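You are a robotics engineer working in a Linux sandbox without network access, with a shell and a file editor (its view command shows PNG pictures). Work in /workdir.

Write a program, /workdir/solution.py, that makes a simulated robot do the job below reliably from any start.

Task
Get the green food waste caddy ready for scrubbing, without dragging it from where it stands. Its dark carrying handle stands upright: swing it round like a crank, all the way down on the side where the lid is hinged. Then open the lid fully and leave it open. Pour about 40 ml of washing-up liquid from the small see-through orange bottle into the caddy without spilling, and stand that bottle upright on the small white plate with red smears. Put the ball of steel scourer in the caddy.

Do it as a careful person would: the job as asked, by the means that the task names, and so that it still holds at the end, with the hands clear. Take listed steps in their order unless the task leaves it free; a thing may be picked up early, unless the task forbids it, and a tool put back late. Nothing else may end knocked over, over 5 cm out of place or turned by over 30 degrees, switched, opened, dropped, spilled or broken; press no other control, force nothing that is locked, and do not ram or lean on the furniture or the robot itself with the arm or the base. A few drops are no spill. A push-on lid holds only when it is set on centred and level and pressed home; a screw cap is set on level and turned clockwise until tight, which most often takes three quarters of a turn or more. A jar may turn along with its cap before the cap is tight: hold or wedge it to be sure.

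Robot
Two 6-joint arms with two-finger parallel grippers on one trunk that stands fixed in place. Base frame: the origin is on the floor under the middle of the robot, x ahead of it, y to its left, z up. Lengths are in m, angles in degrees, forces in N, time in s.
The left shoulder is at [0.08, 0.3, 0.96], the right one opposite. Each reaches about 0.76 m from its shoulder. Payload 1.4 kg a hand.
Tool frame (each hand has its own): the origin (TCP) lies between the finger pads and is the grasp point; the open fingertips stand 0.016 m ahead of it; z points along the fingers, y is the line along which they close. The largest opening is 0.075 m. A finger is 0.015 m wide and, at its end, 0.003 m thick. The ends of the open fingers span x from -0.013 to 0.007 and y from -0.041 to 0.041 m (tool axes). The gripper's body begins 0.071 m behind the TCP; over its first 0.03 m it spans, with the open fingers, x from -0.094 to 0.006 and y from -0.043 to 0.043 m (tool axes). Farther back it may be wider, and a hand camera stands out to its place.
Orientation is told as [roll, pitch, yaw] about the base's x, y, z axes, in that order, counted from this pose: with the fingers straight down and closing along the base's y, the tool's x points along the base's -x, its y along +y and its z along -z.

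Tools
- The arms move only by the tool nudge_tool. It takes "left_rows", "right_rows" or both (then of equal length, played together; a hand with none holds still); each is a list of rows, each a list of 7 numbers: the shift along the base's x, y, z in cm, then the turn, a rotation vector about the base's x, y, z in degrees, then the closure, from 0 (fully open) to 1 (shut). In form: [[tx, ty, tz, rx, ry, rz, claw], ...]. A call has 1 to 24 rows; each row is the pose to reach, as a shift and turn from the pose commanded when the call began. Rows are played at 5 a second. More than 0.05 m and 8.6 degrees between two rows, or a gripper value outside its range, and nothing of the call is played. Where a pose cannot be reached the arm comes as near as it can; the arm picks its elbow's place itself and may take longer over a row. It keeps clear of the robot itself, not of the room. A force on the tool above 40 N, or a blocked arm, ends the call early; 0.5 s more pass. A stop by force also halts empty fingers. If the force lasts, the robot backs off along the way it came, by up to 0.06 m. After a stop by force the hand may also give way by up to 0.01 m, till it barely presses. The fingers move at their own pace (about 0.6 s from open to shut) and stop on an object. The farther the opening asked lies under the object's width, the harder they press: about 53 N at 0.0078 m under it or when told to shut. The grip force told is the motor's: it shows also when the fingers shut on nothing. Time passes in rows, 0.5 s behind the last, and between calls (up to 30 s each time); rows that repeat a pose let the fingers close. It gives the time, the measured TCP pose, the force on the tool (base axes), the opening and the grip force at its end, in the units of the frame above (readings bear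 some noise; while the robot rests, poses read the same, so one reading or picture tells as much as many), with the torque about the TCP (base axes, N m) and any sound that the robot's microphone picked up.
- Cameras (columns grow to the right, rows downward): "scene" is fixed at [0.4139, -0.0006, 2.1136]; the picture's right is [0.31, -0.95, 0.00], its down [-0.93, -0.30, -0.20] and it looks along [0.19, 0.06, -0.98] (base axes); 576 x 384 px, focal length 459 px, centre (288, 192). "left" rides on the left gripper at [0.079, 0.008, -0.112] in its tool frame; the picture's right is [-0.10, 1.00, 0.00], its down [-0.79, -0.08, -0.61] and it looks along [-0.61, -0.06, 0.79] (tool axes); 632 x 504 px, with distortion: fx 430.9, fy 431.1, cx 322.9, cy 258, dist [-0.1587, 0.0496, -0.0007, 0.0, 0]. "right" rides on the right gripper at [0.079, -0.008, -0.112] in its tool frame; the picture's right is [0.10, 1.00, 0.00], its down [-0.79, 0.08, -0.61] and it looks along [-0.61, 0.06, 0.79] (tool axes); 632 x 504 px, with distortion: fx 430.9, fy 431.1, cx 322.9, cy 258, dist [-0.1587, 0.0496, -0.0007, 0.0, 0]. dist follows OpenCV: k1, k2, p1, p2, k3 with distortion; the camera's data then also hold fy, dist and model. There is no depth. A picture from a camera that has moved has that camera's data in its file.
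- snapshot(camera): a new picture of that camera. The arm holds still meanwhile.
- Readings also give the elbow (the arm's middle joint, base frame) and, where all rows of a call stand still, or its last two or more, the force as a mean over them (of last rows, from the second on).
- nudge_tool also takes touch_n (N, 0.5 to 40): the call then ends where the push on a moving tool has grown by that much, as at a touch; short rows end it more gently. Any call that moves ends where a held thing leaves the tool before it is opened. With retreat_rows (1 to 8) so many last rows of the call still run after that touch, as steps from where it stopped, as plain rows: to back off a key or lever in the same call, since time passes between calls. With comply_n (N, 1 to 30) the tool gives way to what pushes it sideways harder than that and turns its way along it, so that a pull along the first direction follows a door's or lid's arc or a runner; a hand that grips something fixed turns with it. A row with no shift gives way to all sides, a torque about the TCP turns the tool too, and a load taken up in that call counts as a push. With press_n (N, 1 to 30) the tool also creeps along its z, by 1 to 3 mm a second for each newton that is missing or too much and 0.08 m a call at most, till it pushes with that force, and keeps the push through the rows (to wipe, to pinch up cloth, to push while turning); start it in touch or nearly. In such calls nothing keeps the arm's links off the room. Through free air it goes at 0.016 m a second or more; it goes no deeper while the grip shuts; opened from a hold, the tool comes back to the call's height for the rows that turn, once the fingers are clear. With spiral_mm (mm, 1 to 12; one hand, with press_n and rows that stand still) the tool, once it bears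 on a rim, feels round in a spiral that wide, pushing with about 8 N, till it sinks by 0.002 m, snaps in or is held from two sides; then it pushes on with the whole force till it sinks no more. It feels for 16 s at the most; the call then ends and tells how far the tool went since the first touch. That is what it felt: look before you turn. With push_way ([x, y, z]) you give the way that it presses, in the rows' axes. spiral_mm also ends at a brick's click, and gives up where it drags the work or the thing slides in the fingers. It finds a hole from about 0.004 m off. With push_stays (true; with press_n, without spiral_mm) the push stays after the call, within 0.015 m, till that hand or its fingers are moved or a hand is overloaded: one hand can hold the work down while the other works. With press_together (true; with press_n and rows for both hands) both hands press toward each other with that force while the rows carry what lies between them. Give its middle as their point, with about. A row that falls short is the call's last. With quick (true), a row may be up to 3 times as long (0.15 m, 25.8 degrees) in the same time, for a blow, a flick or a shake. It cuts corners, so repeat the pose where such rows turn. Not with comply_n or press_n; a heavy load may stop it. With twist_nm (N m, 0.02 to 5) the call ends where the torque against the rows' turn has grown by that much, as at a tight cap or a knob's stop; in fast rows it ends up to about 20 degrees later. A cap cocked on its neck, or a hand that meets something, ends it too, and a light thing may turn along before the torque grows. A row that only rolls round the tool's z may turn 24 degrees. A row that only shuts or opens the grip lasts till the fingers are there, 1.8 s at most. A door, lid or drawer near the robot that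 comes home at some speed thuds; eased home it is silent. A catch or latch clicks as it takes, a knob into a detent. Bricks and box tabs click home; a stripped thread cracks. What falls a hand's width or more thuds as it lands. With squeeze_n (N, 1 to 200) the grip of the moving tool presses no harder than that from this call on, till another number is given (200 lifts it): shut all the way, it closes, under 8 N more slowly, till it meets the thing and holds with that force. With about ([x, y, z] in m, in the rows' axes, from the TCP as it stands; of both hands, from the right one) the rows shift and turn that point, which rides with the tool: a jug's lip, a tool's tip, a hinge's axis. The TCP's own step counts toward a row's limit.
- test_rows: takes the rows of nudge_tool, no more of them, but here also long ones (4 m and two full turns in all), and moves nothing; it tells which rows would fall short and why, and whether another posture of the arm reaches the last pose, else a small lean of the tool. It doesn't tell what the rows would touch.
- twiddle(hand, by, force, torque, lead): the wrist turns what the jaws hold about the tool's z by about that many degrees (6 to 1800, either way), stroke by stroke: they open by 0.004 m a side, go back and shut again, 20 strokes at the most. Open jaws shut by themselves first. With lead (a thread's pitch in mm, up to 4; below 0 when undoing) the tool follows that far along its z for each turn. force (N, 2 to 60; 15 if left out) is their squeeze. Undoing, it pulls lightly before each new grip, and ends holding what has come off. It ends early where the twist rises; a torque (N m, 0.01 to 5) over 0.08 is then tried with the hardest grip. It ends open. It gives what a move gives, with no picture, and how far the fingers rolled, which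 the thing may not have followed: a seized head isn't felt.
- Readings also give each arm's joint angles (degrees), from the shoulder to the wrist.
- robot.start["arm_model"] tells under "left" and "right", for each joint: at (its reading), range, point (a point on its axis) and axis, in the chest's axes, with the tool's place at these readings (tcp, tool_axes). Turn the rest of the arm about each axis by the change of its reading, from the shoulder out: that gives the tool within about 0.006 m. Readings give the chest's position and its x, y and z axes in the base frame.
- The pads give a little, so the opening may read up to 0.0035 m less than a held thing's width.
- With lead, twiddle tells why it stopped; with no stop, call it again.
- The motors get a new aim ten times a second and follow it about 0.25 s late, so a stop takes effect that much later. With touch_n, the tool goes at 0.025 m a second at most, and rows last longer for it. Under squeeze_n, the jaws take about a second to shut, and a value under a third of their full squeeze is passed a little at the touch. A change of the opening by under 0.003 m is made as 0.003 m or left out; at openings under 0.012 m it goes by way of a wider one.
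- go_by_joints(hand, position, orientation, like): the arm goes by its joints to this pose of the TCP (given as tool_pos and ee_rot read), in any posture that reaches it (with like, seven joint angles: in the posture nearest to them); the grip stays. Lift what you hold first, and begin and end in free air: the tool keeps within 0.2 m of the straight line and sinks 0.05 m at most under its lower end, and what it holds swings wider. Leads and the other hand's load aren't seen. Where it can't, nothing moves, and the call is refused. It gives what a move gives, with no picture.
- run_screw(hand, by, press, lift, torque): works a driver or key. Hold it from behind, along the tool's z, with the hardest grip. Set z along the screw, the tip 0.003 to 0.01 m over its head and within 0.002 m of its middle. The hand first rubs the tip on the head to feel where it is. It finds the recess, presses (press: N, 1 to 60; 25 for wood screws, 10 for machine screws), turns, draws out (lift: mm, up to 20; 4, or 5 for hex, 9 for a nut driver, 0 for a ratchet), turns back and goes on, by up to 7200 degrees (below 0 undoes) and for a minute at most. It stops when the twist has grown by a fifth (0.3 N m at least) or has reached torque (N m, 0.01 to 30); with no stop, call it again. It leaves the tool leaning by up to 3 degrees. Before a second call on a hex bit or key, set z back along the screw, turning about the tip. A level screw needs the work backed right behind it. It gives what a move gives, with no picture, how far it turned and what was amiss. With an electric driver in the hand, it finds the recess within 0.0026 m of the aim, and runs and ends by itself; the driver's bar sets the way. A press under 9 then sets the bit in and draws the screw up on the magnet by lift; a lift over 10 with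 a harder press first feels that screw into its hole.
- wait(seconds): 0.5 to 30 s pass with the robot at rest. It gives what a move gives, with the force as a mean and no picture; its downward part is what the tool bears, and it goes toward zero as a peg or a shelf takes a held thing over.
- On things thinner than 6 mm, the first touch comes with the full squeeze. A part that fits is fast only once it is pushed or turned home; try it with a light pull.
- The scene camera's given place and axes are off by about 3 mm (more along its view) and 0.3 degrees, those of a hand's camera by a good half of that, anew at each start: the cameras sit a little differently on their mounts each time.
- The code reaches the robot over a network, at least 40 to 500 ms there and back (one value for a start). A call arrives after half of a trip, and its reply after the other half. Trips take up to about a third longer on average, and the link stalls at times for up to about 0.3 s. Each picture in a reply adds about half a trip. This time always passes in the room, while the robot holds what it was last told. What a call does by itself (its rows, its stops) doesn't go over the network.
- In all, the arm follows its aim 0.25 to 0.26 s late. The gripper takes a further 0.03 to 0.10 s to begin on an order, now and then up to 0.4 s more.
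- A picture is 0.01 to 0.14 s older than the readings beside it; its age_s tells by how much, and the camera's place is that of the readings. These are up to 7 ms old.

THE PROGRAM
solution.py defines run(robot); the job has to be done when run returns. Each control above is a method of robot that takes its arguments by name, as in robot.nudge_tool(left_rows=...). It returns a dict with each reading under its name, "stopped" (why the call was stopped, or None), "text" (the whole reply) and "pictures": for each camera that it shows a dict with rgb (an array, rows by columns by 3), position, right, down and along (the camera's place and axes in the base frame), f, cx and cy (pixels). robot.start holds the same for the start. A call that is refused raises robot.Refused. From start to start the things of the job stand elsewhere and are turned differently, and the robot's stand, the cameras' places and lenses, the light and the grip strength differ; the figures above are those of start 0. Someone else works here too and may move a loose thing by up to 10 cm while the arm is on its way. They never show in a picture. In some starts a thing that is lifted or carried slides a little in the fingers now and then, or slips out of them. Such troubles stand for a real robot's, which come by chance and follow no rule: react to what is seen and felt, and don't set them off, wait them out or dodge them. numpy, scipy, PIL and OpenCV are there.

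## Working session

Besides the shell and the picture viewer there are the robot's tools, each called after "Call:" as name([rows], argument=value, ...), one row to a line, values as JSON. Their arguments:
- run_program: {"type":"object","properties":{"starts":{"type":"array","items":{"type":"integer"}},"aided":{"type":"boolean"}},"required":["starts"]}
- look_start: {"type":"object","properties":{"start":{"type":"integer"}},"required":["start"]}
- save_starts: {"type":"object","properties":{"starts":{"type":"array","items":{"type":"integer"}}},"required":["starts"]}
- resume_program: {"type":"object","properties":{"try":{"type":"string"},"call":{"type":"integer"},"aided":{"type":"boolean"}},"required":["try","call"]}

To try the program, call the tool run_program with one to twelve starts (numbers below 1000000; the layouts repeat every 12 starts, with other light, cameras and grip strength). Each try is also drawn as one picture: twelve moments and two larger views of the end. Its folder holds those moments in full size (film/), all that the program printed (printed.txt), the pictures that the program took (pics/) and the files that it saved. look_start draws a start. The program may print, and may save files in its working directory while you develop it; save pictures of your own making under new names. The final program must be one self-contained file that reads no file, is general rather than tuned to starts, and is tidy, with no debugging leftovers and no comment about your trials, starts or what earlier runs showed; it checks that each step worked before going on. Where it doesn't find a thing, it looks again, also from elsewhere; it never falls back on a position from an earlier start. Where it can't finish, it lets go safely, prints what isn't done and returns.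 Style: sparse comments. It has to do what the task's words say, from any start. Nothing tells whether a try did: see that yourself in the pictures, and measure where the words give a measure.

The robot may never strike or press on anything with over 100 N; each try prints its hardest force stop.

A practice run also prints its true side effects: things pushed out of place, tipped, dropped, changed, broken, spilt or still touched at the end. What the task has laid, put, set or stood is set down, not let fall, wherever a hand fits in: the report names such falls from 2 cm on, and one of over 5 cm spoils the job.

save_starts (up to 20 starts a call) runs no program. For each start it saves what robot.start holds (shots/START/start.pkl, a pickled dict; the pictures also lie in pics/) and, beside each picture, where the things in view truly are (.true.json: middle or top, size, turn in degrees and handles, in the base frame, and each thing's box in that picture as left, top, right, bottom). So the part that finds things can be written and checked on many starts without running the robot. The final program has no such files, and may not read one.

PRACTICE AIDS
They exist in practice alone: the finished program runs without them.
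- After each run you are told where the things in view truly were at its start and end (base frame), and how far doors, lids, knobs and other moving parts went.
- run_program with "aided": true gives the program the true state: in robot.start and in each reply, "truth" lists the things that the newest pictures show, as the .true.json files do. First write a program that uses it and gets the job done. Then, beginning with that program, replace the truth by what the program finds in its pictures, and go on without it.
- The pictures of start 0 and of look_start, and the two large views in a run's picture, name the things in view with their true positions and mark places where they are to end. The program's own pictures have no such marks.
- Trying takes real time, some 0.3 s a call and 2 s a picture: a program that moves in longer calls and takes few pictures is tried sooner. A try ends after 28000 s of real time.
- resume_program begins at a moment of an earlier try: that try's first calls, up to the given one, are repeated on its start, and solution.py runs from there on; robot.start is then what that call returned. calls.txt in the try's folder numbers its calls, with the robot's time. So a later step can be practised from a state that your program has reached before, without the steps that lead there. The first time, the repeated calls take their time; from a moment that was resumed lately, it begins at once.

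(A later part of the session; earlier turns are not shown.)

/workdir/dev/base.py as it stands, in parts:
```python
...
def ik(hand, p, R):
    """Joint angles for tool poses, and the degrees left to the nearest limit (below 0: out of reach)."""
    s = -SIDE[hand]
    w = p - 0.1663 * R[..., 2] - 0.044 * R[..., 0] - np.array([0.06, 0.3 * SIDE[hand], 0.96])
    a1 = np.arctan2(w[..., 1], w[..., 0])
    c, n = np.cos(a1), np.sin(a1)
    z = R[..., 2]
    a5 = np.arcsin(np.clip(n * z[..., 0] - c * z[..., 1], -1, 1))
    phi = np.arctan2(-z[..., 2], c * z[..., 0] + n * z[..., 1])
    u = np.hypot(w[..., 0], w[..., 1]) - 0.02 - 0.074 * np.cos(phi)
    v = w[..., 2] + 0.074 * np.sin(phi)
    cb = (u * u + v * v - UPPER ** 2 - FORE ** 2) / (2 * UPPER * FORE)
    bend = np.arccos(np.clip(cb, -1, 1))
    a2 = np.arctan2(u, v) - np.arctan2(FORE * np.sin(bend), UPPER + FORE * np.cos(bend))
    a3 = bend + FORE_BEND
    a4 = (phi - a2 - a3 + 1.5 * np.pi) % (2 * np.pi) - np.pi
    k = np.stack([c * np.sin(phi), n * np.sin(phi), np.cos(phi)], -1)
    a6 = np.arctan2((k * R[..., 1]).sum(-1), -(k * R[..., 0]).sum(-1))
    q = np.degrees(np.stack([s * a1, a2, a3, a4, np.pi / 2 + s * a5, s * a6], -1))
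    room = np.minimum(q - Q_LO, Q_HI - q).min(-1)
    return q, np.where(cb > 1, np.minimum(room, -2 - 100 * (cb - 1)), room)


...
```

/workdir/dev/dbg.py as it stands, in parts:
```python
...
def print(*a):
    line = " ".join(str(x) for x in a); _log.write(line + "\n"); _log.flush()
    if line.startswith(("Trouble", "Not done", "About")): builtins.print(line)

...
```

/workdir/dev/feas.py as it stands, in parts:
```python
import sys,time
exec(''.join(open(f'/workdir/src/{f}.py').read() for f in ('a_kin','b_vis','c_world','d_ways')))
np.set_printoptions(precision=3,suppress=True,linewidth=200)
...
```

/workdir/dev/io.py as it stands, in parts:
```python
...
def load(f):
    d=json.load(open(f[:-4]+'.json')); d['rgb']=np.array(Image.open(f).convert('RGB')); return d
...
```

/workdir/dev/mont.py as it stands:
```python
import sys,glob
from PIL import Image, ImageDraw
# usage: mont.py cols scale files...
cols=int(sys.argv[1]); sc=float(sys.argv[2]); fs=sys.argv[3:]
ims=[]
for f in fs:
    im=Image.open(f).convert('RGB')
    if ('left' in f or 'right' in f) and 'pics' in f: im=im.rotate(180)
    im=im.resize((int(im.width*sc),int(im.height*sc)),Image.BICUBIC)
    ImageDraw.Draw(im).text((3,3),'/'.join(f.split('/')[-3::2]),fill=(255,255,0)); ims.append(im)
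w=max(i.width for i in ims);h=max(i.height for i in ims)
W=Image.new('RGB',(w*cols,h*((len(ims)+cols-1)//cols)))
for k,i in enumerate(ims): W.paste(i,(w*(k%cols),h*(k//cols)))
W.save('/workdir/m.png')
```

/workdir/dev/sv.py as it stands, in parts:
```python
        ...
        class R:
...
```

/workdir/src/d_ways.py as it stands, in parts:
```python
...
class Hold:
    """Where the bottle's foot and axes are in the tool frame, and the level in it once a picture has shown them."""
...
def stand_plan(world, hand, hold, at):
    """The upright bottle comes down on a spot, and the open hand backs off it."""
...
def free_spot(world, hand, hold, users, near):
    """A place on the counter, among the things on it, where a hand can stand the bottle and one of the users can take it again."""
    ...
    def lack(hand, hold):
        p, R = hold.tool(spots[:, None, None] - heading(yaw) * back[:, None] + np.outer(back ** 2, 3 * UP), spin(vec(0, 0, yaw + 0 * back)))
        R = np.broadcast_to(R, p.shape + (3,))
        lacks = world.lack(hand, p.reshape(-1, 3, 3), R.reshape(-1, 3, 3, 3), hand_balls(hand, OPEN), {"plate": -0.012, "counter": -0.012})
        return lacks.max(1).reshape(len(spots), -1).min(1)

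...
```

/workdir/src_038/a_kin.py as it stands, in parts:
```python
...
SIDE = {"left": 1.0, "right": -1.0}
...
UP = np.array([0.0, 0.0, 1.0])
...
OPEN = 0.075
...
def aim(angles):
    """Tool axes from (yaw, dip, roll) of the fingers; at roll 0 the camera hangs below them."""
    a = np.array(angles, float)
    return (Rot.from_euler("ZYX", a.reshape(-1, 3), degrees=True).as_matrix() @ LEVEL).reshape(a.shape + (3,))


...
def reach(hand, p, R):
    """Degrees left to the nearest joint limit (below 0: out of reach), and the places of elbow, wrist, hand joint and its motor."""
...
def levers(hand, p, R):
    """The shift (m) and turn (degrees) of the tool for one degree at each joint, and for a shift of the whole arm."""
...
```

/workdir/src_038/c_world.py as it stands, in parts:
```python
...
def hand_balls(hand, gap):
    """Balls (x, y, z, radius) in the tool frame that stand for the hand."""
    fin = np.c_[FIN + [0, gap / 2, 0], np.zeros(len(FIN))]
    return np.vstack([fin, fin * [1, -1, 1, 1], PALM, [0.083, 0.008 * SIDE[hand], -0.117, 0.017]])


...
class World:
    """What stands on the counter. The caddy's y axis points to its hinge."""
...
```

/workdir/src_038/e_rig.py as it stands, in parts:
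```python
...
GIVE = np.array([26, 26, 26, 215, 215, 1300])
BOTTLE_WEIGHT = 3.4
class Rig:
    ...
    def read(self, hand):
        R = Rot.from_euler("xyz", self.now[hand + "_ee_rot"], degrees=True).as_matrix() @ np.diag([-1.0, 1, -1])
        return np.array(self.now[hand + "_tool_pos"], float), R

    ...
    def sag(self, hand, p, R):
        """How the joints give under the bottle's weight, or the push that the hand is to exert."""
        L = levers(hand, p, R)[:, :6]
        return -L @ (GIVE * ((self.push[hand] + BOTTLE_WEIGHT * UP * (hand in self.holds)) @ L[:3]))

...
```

```bash
cd /workdir; cut -c1-200 runs/039_start87/log.txt | tail -n +61 | head -30; grep -n -B8 -A3 " 28[0-9]\.[0-9] nudge" runs/039_start87/moves.txt | cut -c1-200 | head -30; grep -n "gau\|nudge" runs/039_start92/moves.txt | tail -32 | head -14 | cut -c1-180; python3 dev/mont.py 3 0.6 runs/039_start92/fit021_rbot.jpg runs/039_start92/fit022_rgau.jpg runs/039_start92/fit029_rgau.jpg
```

```text
#39 t343 r cad ok sup 0.43 n 109 surp 0.6 x [ 1.4 -1.1  2.6  0.1 -0.1  0.1] own [ 94.  107.5] sd [1.6 2.  1.2]
#40 t353 gauge sup 0.66 tcp [ 3.6 -0.1 67.3 27.6] lev 78.4 ml 262.1 tilt 52.8 (thought 51.9) gap 66.4
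#41 t375 gauge sup 0.66 tcp [ 3.6 -0.1 67.4 27.6] lev 76.5 ml 256.3 tilt 52.8 (thought 51.9) gap 66.4
round: model 8.4 got 5.8 ml 262.1 brim 75.7 late 1.2 slid 0.2 poured 38.1 course 74.7/1.3 77.7/1.2 78.7/1.2 78.7/1.2 79.1/1.1 79.1/0.8
plans: stand r 0.00; stand r 0.00
  glance {'pla': [455, -240], 'sco': [568, 272], 'can': [767, -147]}
#42 t392 gauge sup 0.73 tcp [ 3.1 -0.3 71.2 30.5] lev 73.4 ml 250.2 tilt 6.9 (thought 6.5) gap 66.4
STOP t407 stopped in row 9 (right hand): the force on the tool changed by as much as was asked; the  []
#43 t412 r bot ok sup 0.81 n 275 surp 1.2 x [ 4.3 -0.3 -2.9  0.   0.5 -0.1] own [74.1] sd [0.7 1.6 0.7]
plans: escape r 0.70
  glance {'pla': [455, -240], 'sco': [569, 272], 'can': [767, -146], 'bot': [464, -241]}
#44 t415 survey sup 0.89 cad [543.4  56.4] yaw 104.5 own [ 94.5 107.4]
plans: pick l 0.00; pick r 3.10
plans: drop l 0.00
#45 t440 l cad ok sup 0.69 n 181 surp 1.0 x [-0.8 -3.  -0.9  0.1 -0.1  0.7] own [ 94.  107.4] sd [1.  1.3 0.6]
heard t449 thud
plans: escape l 0.29
  glance {'pla': [455, -240], 'can': [767, -147], 'bot': [464, -241]}
#46 t455 survey sup 0.89 cad [543.4  56.4] yaw 104.5 own [ 94.5 107.4]
About 38 ml poured.
141-141 265.0 nudge_tool r n1 cmd [ 613.   30. 1211.] [ 58.4  -1.8 -88.9] read [ 620.   33. 1159.] [ 58.2   4.7 -83.3] F [6.3, 3.3, -0.8] gap 66.4
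142-142 267.9 nudge_tool r n9 cmd [ 600.   35. 1217.] [ 64.4  10.1 -58.5] read [ 598.   35. 1187.] [ 64.6  14.  -54.8] F [-13.1, -6.0, -12.0] gap 66.4
143-143 269.2 nudge_tool r n1 cmd [ 600.   35. 1217.] [ 64.4  10.1 -58.5] read [ 598.   35. 1188.] [ 64.6  14.  -54.9] F [-7.0, -2.9, -6.6] gap 66.4
144-144 270.7 nudge_tool r n2 cmd [ 605.   36. 1205.] [ 64.4  10.1 -58.5] read [ 603.   36. 1174.] [ 64.7  14.5 -54.4] F [10.2, 4.3, 4.5] gap 66.4
145-145 272.1 nudge_tool r n2 cmd [ 607.   35. 1194.] [ 64.4  10.1 -58.5] read [ 609.   38. 1146.] [ 64.9  15.9 -53.2] F [9.0, 4.1, 0.5] gap 66.4
146-146 snap scene #33
147-147 275.8 wait 
148-148 snap right #33
149:149 282.3 nudge_tool r n9 cmd [ 619.   31. 1200.] [ 59.3   1.3 -81.8] read [ 623.   33. 1121.] [ 59.9  11.6 -72.6] F [-1.5, -0.2, -2.1] gap 66.4
150:150 284.7 nudge_tool r n7 cmd [ 607.   37. 1190.] [ 64.7  11.5 -58.8] read [ 609.   37. 1187.] [ 63.3  12.  -58.9] F [-8.6, -3.6, -8.4] gap 66.4
151-151 286.2 wait 
152-152 snap scene #34
153:153 289.9 nudge_tool r n5 cmd [ 607.   17. 1194.] [ 63.2   8.6 -64.5] read [ 614.   20. 1174.] [ 62.1  10.4 -62.3] F [10.3, 5.4, 2.1] gap 66.4
154-154 296.7 nudge_tool r n24 cmd [ 430. -327. 1159.] [ -1.2  22.9 -14.2] read [ 428. -325. 1163.] [ -4.9  26.3 -19.6] F [1.6, -0.2, -2.5] gap 66.4
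155-155 298.7 nudge_tool r n5 cmd [ 387. -424. 1143.] [-16.   16.9  -1.5] read [ 387. -421. 1146.] [-20.1  21.5  -6.6] F [2.3, 0.4, -1.3] gap 66.4
156-156 snap scene #34
57:57 72.6 nudge_tool r n7 cmd [ 543.   58. 1211.] [60.1 -9.7 86.9] read [ 547.   57. 1202.] [59.7 -8.9 87.2] F [-2.8, -2.7, -3.9] gap 75.0
58:58 73.6 nudge_tool r n2 cmd [ 538.   56. 1220.] [60.1 -9.7 86.9] read [ 543.   55. 1208.] [59.8 -8.8 87.3] F [2.4, -0.7, -2.3] gap 75.0
60:60 76.6 nudge_tool r n8 cmd [ 508.  110. 1226.] [60.2 -9.7 89.2] read [ 511.  112. 1217.] [60.1 -8.9 89.6] F [-2.6, -2.2, -2.0] gap 75.0
61:61 78.7 nudge_tool r n7 cmd [ 534.   30. 1263.] [60.2 -9.8 89.2] read [ 538.   33. 1252.] [59.8 -9.  89.7] F [2.8, 1.1, -1.3] gap 75.0
62:62 82.4 nudge_tool r n15 cmd [ 240. -301. 1127.] [23.7 48.   1.4] read [ 240. -301. 1127.] [23.6 48.4  1.5] F [1.7, 2.2, -2.0] gap 75.0
64:64 87.8 nudge_tool r n3 cmd [ 240. -301. 1127.] [23.7 48.   1.4] read [ 240. -302. 1127.] [23.6 48.4  1.6] F [0.8, 0.6, -2.2] gap 75.0
65:65 91.0 nudge_tool r n13 cmd [ 636. -244.  975.] [ 1.6 23.6  1.6] read [ 631. -246.  975.] [ 1.7 24.2  1.5] F [-6.5, -1.8, 1.3] gap 75.0
67:67 93.1 nudge_tool r n5 cmd [ 681. -237.  976.] [ 1.9 23.7  1.2] read [ 680. -240.  980.] [ 2.  23.1  1.6] F [-8.0, -1.2, -0.9] gap 75.0
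68:68 94.0 nudge_tool r n1 cmd [ 682. -234.  972.] [ 1.9 23.7  1.2] read [ 680. -237.  976.] [ 2.1 23.5  1.5] F [-8.9, -1.6, -0.4] gap 75.0
69:69 94.8 nudge_tool r n1 cmd [ 683. -234.  972.] [ 1.9 23.7  1.2] read [ 681. -236.  976.] [ 2.3 23.4  1.6] F [-7.2, -0.6, -0.5] gap 75.0
70:70 95.7 nudge_tool r n1 cmd [ 683. -236.  972.] [ 1.9 23.7  1.2] read [ 682. -236.  976.] [ 2.3 23.3  1.5] F [-6.3, 0.0, -1.1] gap 75.0
72:72 97.5 nudge_tool r n4 cmd [ 717. -233.  972.] [ 1.9 23.5  1.1] read [ 716. -234.  977.] [ 2.  22.9  1.3] F [-8.6, -0.6, -1.5] gap 75.0
73:73 98.4 nudge_tool r n1 cmd [ 716. -234.  970.] [ 1.9 23.5  1.1] read [ 716. -234.  977.] [ 2.  22.9  1.3] F [-3.4, -0.9, 1.3] gap 75.0
74:74 99.3 nudge_tool r n1 cmd [ 715. -235.  968.] [ 1.9 23.5  1.1] read [ 716. -235.  976.] [ 1.9 23.   1.3] F [5.4, 0.4, 1.8] gap 75.0
```

View /workdir/m.png

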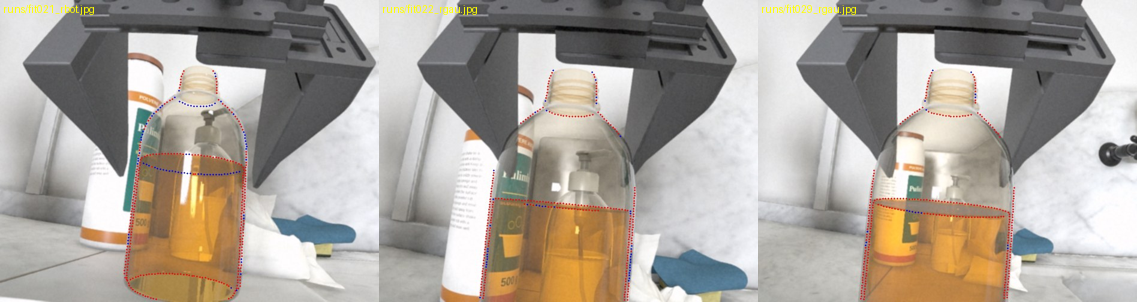

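```bash
cd /workdir; sed -n '116,149p' runs/039_start87/moves.txt | cut -c1-160; cat src/a_kin.py | sed -n '30,103p'
```

```text
116 221.3 nudge_tool r n18 cmd [ 608.   31. 1183.] [ 66.7  12.  -58.4] read [ 609.   28. 1152.] [ 66.5  16.  -53.8] F [-1.6, -0.8, -2.8] gap 66.4
117 222.8 nudge_tool r n1 cmd [ 605.   32. 1190.] [ 66.7  12.  -58.4] read [ 605.   29. 1154.] [ 66.8  16.4 -53.4] F [-13.9, -6.3, -11.2] gap 66.4
118 snap right #30
119 224.9 nudge_tool r n1 cmd [ 604.   34. 1195.] [ 66.4  10.6 -58.2] read [ 608.   33. 1151.] [ 66.8  15.6 -52.9] F [6.3, 2.7, 0.5] gap 66.4
120 226.2 nudge_tool r n2 cmd [ 602.   33. 1207.] [ 66.4  10.6 -58.2] read [ 602.   30. 1182.] [ 66.3  13.9 -54.5] F [-4.3, -2.1, -5.9] gap 66.4
121 227.7 nudge_tool r n2 cmd [ 605.   34. 1195.] [ 66.4  10.6 -58.2] read [ 608.   33. 1150.] [ 66.9  15.9 -52.5] F [7.5, 3.1, 1.1] gap 66.4
122 snap scene #31
123 231.4 wait 
124 snap right #31
125 238.9 nudge_tool r n8 cmd [ 616.   35. 1202.] [ 59.9   3.4 -80.6] read [ 622.   36. 1146.] [ 60.1  10.2 -75. ] F [9.2, 3.8, 0.9] gap 66.4
126 240.1 nudge_tool r n1 cmd [ 614.   31. 1210.] [ 59.5   2.2 -83.5] read [ 620.   34. 1156.] [ 59.8   8.7 -77.8] F [10.1, 4.6, 0.8] gap 66.4
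127 241.3 nudge_tool r n1 cmd [ 614.   31. 1209.] [ 59.2   1.  -86.3] read [ 621.   34. 1154.] [ 59.3   7.5 -80.5] F [8.5, 4.0, 0.8] gap 66.4
128 242.5 nudge_tool r n1 cmd [ 614.   31. 1209.] [ 59.    0.3 -87.7] read [ 622.   34. 1154.] [ 59.2   7.2 -81.7] F [7.8, 4.1, -1.7] gap 66.4
129 243.7 nudge_tool r n1 cmd [ 614.   31. 1209.] [ 58.9   0.1 -88.2] read [ 621.   34. 1155.] [ 59.1   6.8 -82.4] F [7.6, 2.8, -0.9] gap 66.4
130 246.4 nudge_tool r n8 cmd [ 601.   36. 1214.] [ 64.8  11.5 -58.7] read [ 600.   36. 1191.] [ 65.   14.8 -55.5] F [-7.2, -2.4, -6.3] gap 66.4
131 247.6 nudge_tool r n1 cmd [ 601.   36. 1214.] [ 64.8  11.5 -58.7] read [ 602.   36. 1172.] [ 65.5  16.9 -53.7] F [-5.6, -2.7, -8.3] gap 66.4
132 248.7 nudge_tool r n1 cmd [ 605.   36. 1207.] [ 64.5  10.  -58.5] read [ 608.   39. 1154.] [ 65.2  16.5 -52.7] F [13.9, 7.5, 4.5] gap 66.4
133 250.1 nudge_tool r n2 cmd [ 602.   33. 1217.] [ 64.5  10.  -58.5] read [ 604.   34. 1177.] [ 64.7  14.9 -54. ] F [-2.3, -0.1, -5.4] gap 66.4
134 snap scene #32
135 253.9 wait 
136 snap right #32
137 260.1 nudge_tool r n9 cmd [ 614.   29. 1222.] [ 59.2   1.2 -82.1] read [ 621.   31. 1170.] [ 59.1   7.6 -76.5] F [13.4, 5.7, 0.9] gap 66.4
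138 261.3 nudge_tool r n1 cmd [ 612.   31. 1212.] [ 58.8  -0.  -84.9] read [ 620.   34. 1158.] [ 58.7   6.7 -79.4] F [13.4, 5.1, 0.7] gap 66.4
139 262.6 nudge_tool r n1 cmd [ 613.   30. 1211.] [ 58.5  -1.3 -87.7] read [ 620.   33. 1159.] [ 58.3   5.2 -82. ] F [12.7, 6.1, 0.6] gap 66.4
140 263.9 nudge_tool r n1 cmd [ 613.   30. 1211.] [ 58.4  -1.8 -88.8] read [ 621.   33. 1159.] [ 58.2   4.7 -83.3] F [6.6, 3.3, -1.5] gap 66.4
141 265.0 nudge_tool r n1 cmd [ 613.   30. 1211.] [ 58.4  -1.8 -88.9] read [ 620.   33. 1159.] [ 58.2   4.7 -83.3] F [6.3, 3.3, -0.8] gap 66.4
142 267.9 nudge_tool r n9 cmd [ 600.   35. 1217.] [ 64.4  10.1 -58.5] read [ 598.   35. 1187.] [ 64.6  14.  -54.8] F [-13.1, -6.0, -12.0] gap 66.4
143 269.2 nudge_tool r n1 cmd [ 600.   35. 1217.] [ 64.4  10.1 -58.5] read [ 598.   35. 1188.] [ 64.6  14.  -54.9] F [-7.0, -2.9, -6.6] gap 66.4
144 270.7 nudge_tool r n2 cmd [ 605.   36. 1205.] [ 64.4  10.1 -58.5] read [ 603.   36. 1174.] [ 64.7  14.5 -54.4] F [10.2, 4.3, 4.5] gap 66.4
145 272.1 nudge_tool r n2 cmd [ 607.   35. 1194.] [ 64.4  10.1 -58.5] read [ 609.   38. 1146.] [ 64.9  15.9 -53.2] F [9.0, 4.1, 0.5] gap 66.4
146 snap scene #33
147 275.8 wait 
148 snap right #33
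149 282.3 nudge_tool r n9 cmd [ 619.   31. 1200.] [ 59.3   1.3 -81.8] read [ 623.   33. 1121.] [ 59.9  11.6 -72.6] F [-1.5, -0.2, -2.1] gap 66.4


def vec(*parts):
    return np.stack(np.broadcast_arrays(*parts), -1).astype(float)


def apply(R, v):
    return (R @ np.asarray(v, float)[..., None])[..., 0]


def flip(R):
    return np.swapaxes(R, -1, -2)


def spin(w):
    w = np.array(w, float)
    return Rot.from_rotvec(w.reshape(-1, 3), degrees=True).as_matrix().reshape(w.shape + (3,))


def rotvec(R):
    return Rot.from_matrix(R).as_rotvec(degrees=True)


def heading(yaw):
    return vec(np.cos(np.radians(yaw)), np.sin(np.radians(yaw)), 0)


def angle(a, b):
    return np.degrees(np.arccos(np.clip((unit(a) * unit(b)).sum(-1), -1, 1)))


def aim(angles):
    """Tool axes from (yaw, dip, roll) of the fingers; at roll 0 the camera hangs below them."""
    a = np.array(angles, float)
    return (Rot.from_euler("ZYX", a.reshape(-1, 3), degrees=True).as_matrix() @ LEVEL).reshape(a.shape + (3,))


def angles_of(R):
    return Rot.from_matrix(R @ LEVEL.T).as_euler("ZYX", degrees=True)


def reach(hand, p, R):
    """Degrees left to the nearest joint limit (below 0: out of reach), and the places of elbow, wrist, hand joint and its motor."""
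    s, base, z = -SIDE[hand], np.array([0.06, 0.3 * SIDE[hand], 0.96]), R[..., 2]
    joint = p - 0.1663 * z - 0.044 * R[..., 0]
    w = joint - base
    a1 = np.arctan2(w[..., 1], w[..., 0])
    c, n = np.cos(a1), np.sin(a1)
    a5 = np.arcsin(np.clip(n * z[..., 0] - c * z[..., 1], -1, 1))
    phi = np.arctan2(-z[..., 2], c * z[..., 0] + n * z[..., 1])
    u = np.hypot(w[..., 0], w[..., 1]) - 0.02 - 0.074 * np.cos(phi)
    v = w[..., 2] + 0.074 * np.sin(phi)
    bend = np.arccos(np.clip((u * u + v * v - UPPER ** 2 - FORE ** 2) / (2 * UPPER * FORE), -1, 1))
    a2 = np.arctan2(u, v) - np.arctan2(FORE * np.sin(bend), UPPER + FORE * np.cos(bend))
    a3 = bend + FORE_BEND
    a4 = (phi - a2 - a3 + 1.5 * np.pi) % (2 * np.pi) - np.pi
    k = vec(c * np.sin(phi), n * np.sin(phi), np.cos(phi))
    a6 = np.arctan2((k * R[..., 1]).sum(-1), -(k * R[..., 0]).sum(-1))
    q = np.degrees(vec(s * a1, a2, a3, a4, np.pi / 2 + s * a5, s * a6))
    room = np.minimum(np.minimum(q - Q_LO, Q_HI - q).min(-1), (UPPER + FORE - 0.001 - np.hypot(u, v)) / 0.0015)
    out = 0.02 + UPPER * np.sin(a2)
    elbow = base + vec(c * out, n * out, UPPER * np.cos(a2))
    return room, elbow, base + vec(c * (u + 0.02), n * (u + 0.02), v), joint, joint + 0.05 * k


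def levers(hand, p, R):
    """The shift (m) and turn (degrees) of the tool for one degree at each joint, and for a shift of the whole arm."""
    _, elbow, wrist, joint, motor = reach(hand, p, R)
    base = np.array([0.06, 0.3 * SIDE[hand], 0.96])
    out = unit((joint - base) * [1, 1, 0])
    across = np.cross(UP, out)
    axes = np.array([UP, across, across, across, unit(motor - joint), R[:, 2]])
    points = np.array([base, base + 0.02 * out, elbow, wrist, joint, joint])
    return np.c_[np.c_[np.radians(np.cross(axes, p - points)), axes].T, np.eye(6)[:, :3]]
```

```bash
cd /workdir; cat > t7.py <<'E'
__name__ = 'x'
exec(open('/workdir/dev/sv.py').read())
np.set_printoptions(precision=3)
st = pickle.load(open('runs/039_start92/states.pkl', 'rb'))
d, w, h = pickle.loads(st[95]); W = World(); W.__dict__.update(w); hold = Hold(*h['right'])
print(hold.height, d['taken_from'])
sp = free_spot(W, 'right', hold, list(SIDE), d['taken_from']); print(sp)
pl = stand_plan(W, 'right', hold, sp); print(pl.lack, pl.x)
print(W.lack('right', pl.p[None], pl.R[None], hand_balls('right', OPEN), near={"plate": -0.012, "counter": -0.012}, want=0.024))
print(reach('right', pl.p, pl.R)[0])
E
python3 t7.py
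```

```text
0.09609154518358352 [ 0.735 -0.237  0.9  ]
[ 0.723 -0.246  0.9  ]
1.6985110222193494 [4.206 0.   ]
[[1.699 0.    0.    0.    0.   ]]
[-6.086 10.82  26.22  44.521 71.524]
```

```bash
cd /workdir; cat > t8.py <<'E'
__name__='x'
exec(''.join(open(f'/workdir/src/{f}.py').read() for f in ('a_kin','b_vis','c_world','d_ways','e_rig')))
import glob,re,sys
np.set_printoptions(precision=0,suppress=True,linewidth=200)
def q(hand,p,R):
    g={}
    import inspect
    src=open('/workdir/src/a_kin.py').read(); a=src.index('def reach'); b=src.index('def levers')
    exec(src[a:b].replace('return room,','return q,'),globals(),g); return g['reach'](hand,p,R)[0]
for f in sorted(glob.glob('runs/03[89]_*/moves.txt')+glob.glob('runs/04*/moves.txt')):
    rows=[]
    for l in open(f):
        m=re.match(r'\d+ \S+ nudge_tool (\w) n\d+ cmd \[(.*?)\] \[(.*?)\] read \[(.*?)\] \[(.*?)\] F \[.*?\] gap (\S+)$',l.strip())
        if m and 60<float(m[6])<69:
            c,ca,r,ra=(np.array(m[k].split(),float) for k in (2,3,4,5))
            if abs(ca[2])>70 or ca[1]>70: rows.append((m[1],c,ca,r,ra))
    if rows:
        h={'l':'left','r':'right'}[rows[0][0]]
        e=np.array([np.linalg.norm(c-r) for _,c,ca,r,ra in rows]); _,c,ca,r,ra=rows[np.argsort(e)[len(e)//2]]
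        L=levers(h,r/1e3,aim(ra))[:,:6]; sag=-L@(GIVE*((BOTTLE_WEIGHT*UP)@L[:3]))
        print(f[5:16],int(f[14:16])%12,h[0],'err med %.0f max %.0f'%(np.median(e),e.max()),'model %.0f'%(1e3*np.linalg.norm(sag[:3])),r,ra,'dq',np.round(q(h,r/1e3,aim(ra))-q(h,c/1e3,aim(ca)),1).tolist(),'q',q(h,r/1e3,aim(ra)))
E
python3 t8.py
```

```text
038_start72 0 l err med 29 max 45 model 31 [ 664.   79. 1178.] [-23.  -0. -82.] dq [0.2, 1.4, -0.4, 3.9, 0.4, -1.2] q [ 14.  31.  73. -14.  81.  82.]
038_start73 1 r err med 43 max 50 model 27 [ 499.  100. 1107.] [33. 30. 96.] dq [0.1, 2.1, 0.5, 4.5, 0.6, -1.0] q [40. 24. 75. 21. 96. 99.]
038_start74 2 l err med 51 max 55 model 34 [ 723.  103. 1157.] [-18.   3.  83.] dq [-0.2, 2.2, 1.2, 3.4, -0.4, 1.4] q [ 21.  43.  56.  -6.  93. -83.]
038_start75 3 r err med 50 max 53 model 31 [ 620.   37. 1165.] [ 61.  13. -78.] dq [-0.2, 2.3, 0.5, 4.7, 0.3, 1.5] q [ 26.  37.  53.  16.  57. -87.]
038_start76 4 r err med 36 max 41 model 22 [ 533.   61. 1119.] [61. 26. 86.] dq [0.2, 2.2, 0.2, 3.5, 1.7, -1.4] q [26. 37. 52. 32. 59. 68.]
038_start77 5 r err med 45 max 49 model 28 [ 507.   98. 1117.] [40. 26. 87.] dq [0.0, 2.1, 0.7, 4.4, 0.6, -1.4] q [37. 25. 73. 17. 88. 86.]
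038_start78 6 r err med 27 max 31 model 26 [ 567.   65. 1117.] [48. 25. 96.] dq [0.7, 1.6, -1.0, 4.5, 2.9, -1.0] q [27. 36. 58. 23. 72. 87.]
038_start79 7 r err med 51 max 67 model 34 [ 690.   36. 1141.] [ 33.   8. -80.] dq [-0.2, 2.1, 0.8, 4.3, -0.3, 1.4] q [ 31.  53.  37.   9.  89. -81.]
038_start80 8 r err med 41 max 43 model 24 [ 596.  -18. 1117.] [ 15.  26. -83.] dq [-0.1, 2.5, -0.0, 4.4, -1.1, 1.3] q [ 37.  33.  59.  25. 110. -73.]
038_start81 9 r err med 43 max 45 model 28 [ 504.   68. 1174.] [16. 20. 92.] dq [0.2, 2.0, 0.8, 4.0, 0.2, -1.1] q [ 43.  18.  76.  19. 114. 101.]
038_start82 10 r err med 50 max 53 model 31 [ 508.  178. 1151.] [21. 14. 83.] dq [0.3, 2.2, 0.5, 4.9, 0.2, -0.9] q [ 50.  36.  58.  13. 119.  91.]
038_start83 11 r err med 17 max 20 model 16 [ 527.  -67. 1133.] [-13.  30. -97.] dq [-0.1, 1.1, -0.0, 2.0, -1.9, 1.5] q [ 43.  33.  52.  50. 136. -61.]
039_start84 0 l err med 37 max 45 model 25 [ 665.   66. 1154.] [-46.  11. -84.] dq [0.3, 4.0, -3.3, 4.7, 0.7, -1.2] q [ 9. 48. 39. 17. 54. 76.]
039_start85 1 r err med 45 max 47 model 29 [ 518.  102. 1156.] [32. 24. 90.] dq [0.3, 2.2, 0.6, 4.2, 0.6, -1.1] q [39. 27. 64. 24. 96. 93.]
039_start86 2 l err med 49 max 53 model 31 [ 714.  122. 1142.] [-10.  10.  83.] dq [-0.4, 2.6, 0.5, 3.6, -0.7, 0.8] q [ 22.  43.  51.   6. 102. -81.]
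039_start87 3 r err med 53 max 79 model 32 [ 620.   33. 1159.] [ 58.   5. -82.] dq [0.1, 2.1, 1.0, 4.5, 0.4, 1.6] q [ 26.  32.  70.  -7.  58. -85.]
039_start88 4 r err med 34 max 37 model 24 [ 551.   71. 1130.] [53. 26. 88.] dq [0.3, 2.0, 0.1, 3.4, 1.5, -1.0] q [27. 38. 49. 31. 67. 76.]
039_start89 5 r err med 36 max 40 model 29 [ 507.  103. 1123.] [35. 23. 96.] dq [0.3, 1.7, 0.4, 3.8, 0.8, -0.7] q [39. 23. 78. 11. 93. 97.]
039_start90 6 r err med 42 max 46 model 29 [ 670.  -85. 1134.] [ 10.  16. -87.] dq [-0.2, 1.8, 1.3, 3.0, -0.6, 0.9] q [ 27.  37.  59.  11. 106. -82.]
039_start91 7 r err med 44 max 59 model 35 [ 693.   34. 1135.] [ 32.   7. -83.] dq [-0.3, 2.1, 0.1, 4.3, -0.4, 0.9] q [ 31.  52.  41.   4.  90. -83.]
039_start93 9 r err med 37 max 39 model 28 [ 501.   77. 1190.] [ 26.  26. 100.] dq [0.2, 1.9, 0.2, 4.0, 0.4, -1.1] q [ 40.  21.  64.  31. 102. 106.]
039_start94 10 r err med 43 max 46 model 31 [ 494.  182. 1161.] [22. 15. 83.] dq [0.1, 2.0, 0.5, 4.1, -0.3, -1.1] q [ 52.  35.  57.  15. 119.  92.]
039_start95 11 r err med 22 max 27 model 16 [ 535.  -64. 1120.] [ -12.   37. -100.] dq [-0.2, 1.7, 0.1, 1.6, -2.1, 1.2] q [ 41.  41.  36.  65. 129. -61.]
```

```bash
cd /workdir; ls runs/039_start87 runs/039_start87/film; sed -n '145,152p' runs/039_start87/calls.txt | cut -c1-400; cp runs/039_start87/film.png m.png
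```

```text
runs/039_start87:
calls.txt
film
film.png
fit001_lcad.jpg
fit002_rcad.jpg
fit003_scene.jpg
fit004_lcad.jpg
fit005_lcad.jpg
fit006_lcad.jpg
fit007_lcad.jpg
fit008_scene.jpg
fit009_lcad.jpg
fit010_rcad.jpg
fit011_lcad.jpg
fit012_rcad.jpg
fit013_lcad.jpg
fit014_rcad.jpg
fit015_rcad.jpg
fit016_scene.jpg
fit017_lcad.jpg
fit018_rcad.jpg
fit019_lcad.jpg
fit020_rcad.jpg
fit021_lcad.jpg
fit022_rcad.jpg
fit023_rcad.jpg
fit024_lcad.jpg
fit025_scene.jpg
fit026_rbot.jpg
fit027_rbot.jpg
fit028_rbot.jpg
fit029_rgau.jpg
fit030_rcad.jpg
fit031_rgau.jpg
fit032_rgau.jpg
fit033_rgau.jpg
fit034_scene.jpg
fit035_rgau.jpg
fit036_rcad.jpg
fit037_rgau.jpg
fit038_rgau.jpg
fit039_rcad.jpg
fit040_rgau.jpg
fit041_rgau.jpg
fit042_rgau.jpg
fit043_rbot.jpg
fit044_scene.jpg
fit045_lcad.jpg
fit046_scene.jpg
log.txt
moves.txt
pics
printed.txt
solution.py
states.pkl

runs/039_start87/film:
00_0s.png
01_22s.png
02_62s.png
03_84s.png
04_122s.png
05_155s.png
06_205s.png
07_251s.png
08_325s.png
09_372s.png
10_441s.png
11_456s.png
145 272.1 s nudge_tool
146 272.6 s snapshot
147 275.8 s wait
148 276.3 s snapshot
149 282.3 s nudge_tool
150 284.7 s nudge_tool
151 286.2 s wait
152 286.7 s snapshot
```

View /workdir/runs/039_start87/film.png

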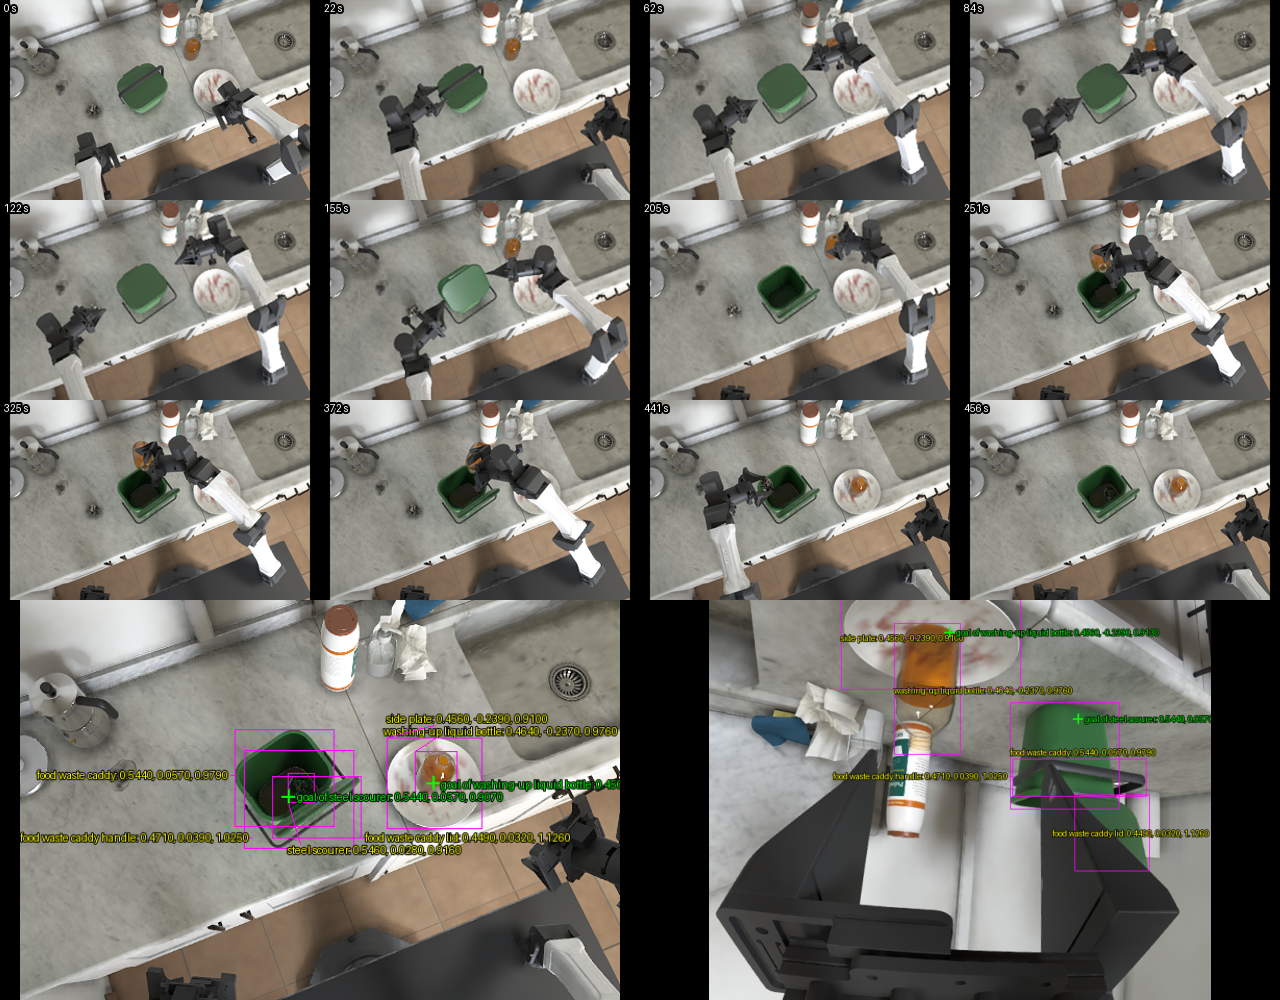

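```bash
cd /workdir; grep -H "STOP" runs/03[89]_*/log.txt | grep -v "changed by as much" | cut -c1-200; grep -n "gap 6" runs/038_start79/moves.txt | awk '{print}' | sed -n '8,30p' | cut -c1-150; grep -h "blocked" runs/*/log.txt runs/*/printed.txt | sort | uniq -c | cut -c1-200
```

```text
runs/038_start75/log.txt:STOP t106 stopped in row 2 (right hand): the held thing left the tool; the commanded pose is now the []
runs/038_start78/log.txt:STOP t429 stopped in row 18 (right hand): the held thing left the tool; the commanded pose is now th []
runs/039_start87/log.txt:STOP t282 stopped in row 9 (right hand): the arm was blocked; the commanded pose is now the measured []
82:82 133.8 nudge_tool r n1 cmd [ 670.   42. 1188.] [ 38.4   3.6 -53.2] read [ 673.   43. 1135.] [ 38.5  11.3 -51.7] F [-8.6, -5.0, -7.2] gap 66.4
86:86 142.4 nudge_tool r n8 cmd [ 679.   35. 1205.] [ 34.6  -0.5 -73.8] read [ 686.   39. 1138.] [ 35.    8.8 -71.9] F [0.6, -0.2, -4.7] gap 66.2
87:87 143.4 nudge_tool r n1 cmd [ 679.   32. 1209.] [ 34.4  -1.5 -76.6] read [ 686.   37. 1150.] [ 34.6   6.5 -75.1] F [-4.9, -3.3, -6.2] gap 66.2
88:88 144.4 nudge_tool r n1 cmd [ 679.   32. 1210.] [ 34.3  -2.5 -79.5] read [ 686.   36. 1154.] [ 34.6   5.3 -77.6] F [5.7, 3.7, -1.6] gap 66.2
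89:89 145.5 nudge_tool r n1 cmd [ 679.   31. 1211.] [ 34.2  -2.9 -80.6] read [ 687.   35. 1156.] [ 34.3   4.4 -78.8] F [5.4, 3.7, -3.6] gap 66.2
90:90 146.4 nudge_tool r n1 cmd [ 679.   31. 1211.] [ 34.2  -3.  -80.6] read [ 687.   36. 1156.] [ 34.3   4.5 -78.8] F [6.2, 3.7, -2.3] gap 66.2
91:91 147.4 nudge_tool r n1 cmd [ 679.   31. 1211.] [ 34.2  -3.  -80.8] read [ 687.   36. 1156.] [ 34.3   4.4 -78.8] F [5.5, 3.4, -0.9] gap 66.2
92:92 149.8 nudge_tool r n7 cmd [ 669.   40. 1202.] [ 39.4   1.9 -56.1] read [ 671.   43. 1161.] [ 39.6   8.1 -54.5] F [3.7, 2.5, -1.8] gap 66.2
93:93 150.8 nudge_tool r n1 cmd [ 669.   40. 1202.] [ 39.4   1.9 -56.1] read [ 671.   43. 1160.] [ 39.6   8.2 -54.5] F [-1.3, -0.2, -3.9] gap 66.2
94:94 151.9 nudge_tool r n2 cmd [ 672.   42. 1188.] [ 39.2   1.4 -53.4] read [ 672.   45. 1145.] [ 39.5   8.2 -51.7] F [4.5, 2.3, -0.2] gap 66.2
95:95 152.9 nudge_tool r n1 cmd [ 674.   41. 1180.] [ 38.6   4.  -52.9] read [ 671.   44. 1148.] [ 39.4   9.3 -51.3] F [-6.0, -3.7, -3.3] gap 66.2
99:99 161.4 nudge_tool r n8 cmd [ 683.   33. 1197.] [ 33.3   2.2 -74.3] read [ 686.   34. 1162.] [ 33.4   7.6 -72.7] F [7.6, 4.2, 0.4] gap 66.2
100:100 162.4 nudge_tool r n1 cmd [ 684.   35. 1189.] [ 32.8   2.9 -76.5] read [ 686.   36. 1149.] [ 33.3   8.9 -74.7] F [4.0, 1.5, -3.6] gap 66.2
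101:101 163.3 nudge_tool r n1 cmd [ 684.   34. 1190.] [ 32.7   1.9 -79.3] read [ 689.   36. 1143.] [ 32.8   8.3 -77.8] F [2.9, 2.5, -1.0] gap 66.2
102:102 164.3 nudge_tool r n1 cmd [ 684.   34. 1192.] [ 32.6   0.8 -82.1] read [ 690.   36. 1141.] [ 32.7   8.  -80.5] F [-0.4, 0.4, -2.8] gap 66.2
103:103 165.3 nudge_tool r n1 cmd [ 684.   34. 1194.] [ 32.5   0.3 -83.5] read [ 691.   36. 1142.] [ 32.8   7.4 -82.1] F [6.4, 2.9, -1.0] gap 66.2
104:104 166.2 nudge_tool r n1 cmd [ 684.   34. 1194.] [ 32.5   0.2 -83.7] read [ 690.   36. 1142.] [ 32.8   7.4 -82.1] F [8.0, 3.7, 0.1] gap 66.2
105:105 167.2 nudge_tool r n1 cmd [ 684.   34. 1194.] [ 32.5   0.2 -83.9] read [ 690.   36. 1142.] [ 32.8   7.4 -82.1] F [7.6, 3.5, -0.9] gap 66.2
106:106 168.2 nudge_tool r n1 cmd [ 684.   33. 1194.] [ 32.5   0.1 -84. ] read [ 691.   37. 1142.] [ 32.8   7.3 -82.7] F [7.3, 4.9, 0.2] gap 66.2
107:107 170.9 nudge_tool r n9 cmd [ 673.   44. 1179.] [ 38.6   4.  -52.9] read [ 674.   47. 1139.] [ 38.7   9.7 -51.5] F [-8.6, -4.3, -6.7] gap 66.2
108:108 171.9 nudge_tool r n1 cmd [ 673.   44. 1179.] [ 38.6   4.  -52.9] read [ 674.   46. 1139.] [ 38.8   9.8 -51.4] F [-1.2, -0.1, -3.0] gap 66.2
109:109 172.8 nudge_tool r n1 cmd [ 673.   42. 1177.] [ 38.5   4.6 -53.4] read [ 674.   45. 1134.] [ 38.7  10.5 -51.5] F [2.6, 1.8, -2.2] gap 66.2
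113:113 181.5 nudge_tool r n8 cmd [ 682.   33. 1195.] [ 32.5   2.6 -74.8] read [ 686.   33. 1155.] [ 32.8   8.4 -73.5] F [-11.6, -7.1, -6.8] gap 66.2
      1 STOP t282 stopped in row 9 (right hand): the arm was blocked; the commanded pose is now the measured []
      2 Trouble: a move was stopped: stopped in row 9 (right hand): the arm was blocked; the commanded pose is now the measured one
```

```bash
cd /workdir; for s in 84 86 87 90 93 94; do echo $s; grep "nudge_tool r" runs/039_start$s/moves.txt | grep -E "cmd \[ 2[34][0-9]\. -(29|30)" | cut -c1-130; done
```

```text
84
64 97.4 nudge_tool r n3 cmd [ 240. -300. 1130.] [25. 47.  0.] read [ 241. -301. 1133.] [24.1 47.1 -0.5] F [0.6, 0.1, -1.0] gap 75.
93 144.8 nudge_tool r n12 cmd [ 230. -299. 1121.] [26.3 51.2  0.5] read [ 234. -299. 1130.] [25.2 49.7  2.4] F [-0.5, 3.6, -4.4] g
86
25 42.3 nudge_tool r n3 cmd [ 240. -300. 1130.] [25. 47.  0.] read [ 242. -302. 1129.] [24.8 47.2  0.1] F [0.0, 0.5, 0.7] gap 0.0
54 78.8 nudge_tool r n13 cmd [ 242. -303. 1133.] [25.4 45.5 -2.3] read [ 244. -304. 1132.] [26.1 45.5 -1.8] F [2.4, 2.8, -3.3] gap
56 83.5 nudge_tool r n3 cmd [ 242. -303. 1133.] [25.4 45.5 -2.3] read [ 244. -305. 1133.] [25.7 45.5 -2.2] F [0.2, 0.0, -1.0] gap 
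84 129.6 nudge_tool r n10 cmd [ 243. -302. 1134.] [25.6 45.3 -2.5] read [ 243. -304. 1130.] [25.3 45.8 -2.4] F [0.0, 3.6, -5.9] ga
87
25 54.8 nudge_tool r n3 cmd [ 240. -300. 1130.] [25. 47.  0.] read [ 240. -300. 1132.] [24.8 47.2  0. ] F [-0.6, -0.8, 0.0] gap 0.
55 101.9 nudge_tool r n11 cmd [ 243. -303. 1135.] [22.8 45.7 -2.7] read [ 245. -300. 1136.] [23.2 45.7 -2.4] F [1.3, 4.0, -3.8] ga
60 118.8 nudge_tool r n3 cmd [ 243. -303. 1135.] [22.8 45.7 -2.7] read [ 244. -301. 1136.] [23.  45.6 -2.5] F [0.6, 0.9, -2.3] gap
94 174.5 nudge_tool r n14 cmd [ 242. -302. 1135.] [22.6 45.5 -2.9] read [ 242. -303. 1134.] [23.2 45.4 -2.7] F [-0.7, 2.8, -3.7] g
96 180.7 nudge_tool r n3 cmd [ 242. -302. 1135.] [22.6 45.5 -2.9] read [ 242. -303. 1134.] [23.1 45.3 -2.6] F [-0.7, -0.6, 1.2] ga
207 414.9 nudge_tool r n6 cmd [ 244. -302. 1137.] [22.1 44.7 -3.3] read [ 243. -302. 1133.] [21.4 45.  -3.4] F [0.8, 3.6, -4.9] ga
90
62 98.3 nudge_tool r n3 cmd [ 240. -300. 1130.] [25. 47.  0.] read [ 240. -299. 1130.] [24.3 47.  -0.6] F [1.2, 0.9, -0.5] gap 75.
91 150.0 nudge_tool r n9 cmd [ 247. -300. 1131.] [25.1 46.2 -1.9] read [ 247. -300. 1130.] [24.7 46.5 -2.1] F [-0.7, 3.1, -5.4] ga
93 155.6 nudge_tool r n3 cmd [ 247. -300. 1131.] [25.1 46.2 -1.9] read [ 247. -300. 1130.] [24.5 46.4 -2.3] F [0.3, 2.0, -3.6] gap
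93
66 91.0 nudge_tool r n3 cmd [ 240. -300. 1130.] [25. 47.  0.] read [ 240. -300. 1129.] [24.9 47.   0. ] F [0.4, 1.6, 0.3] gap 74.9
146 223.5 nudge_tool r n7 cmd [ 248. -297. 1141.] [24.4 43.5 -1.4] read [ 247. -298. 1139.] [24.6 43.8 -1.2] F [1.3, 2.8, -3.0] ga
94
66 103.7 nudge_tool r n3 cmd [ 240. -300. 1130.] [25. 47.  0.] read [ 237. -300. 1132.] [24.7 47.3 -0. ] F [0.1, -0.9, -0.1] gap 7
146 253.6 nudge_tool r n7 cmd [ 239. -300. 1131.] [25.8 47.  -0.5] read [ 239. -300. 1127.] [25.5 47.4 -0.8] F [0.6, 4.1, -3.3] ga
```

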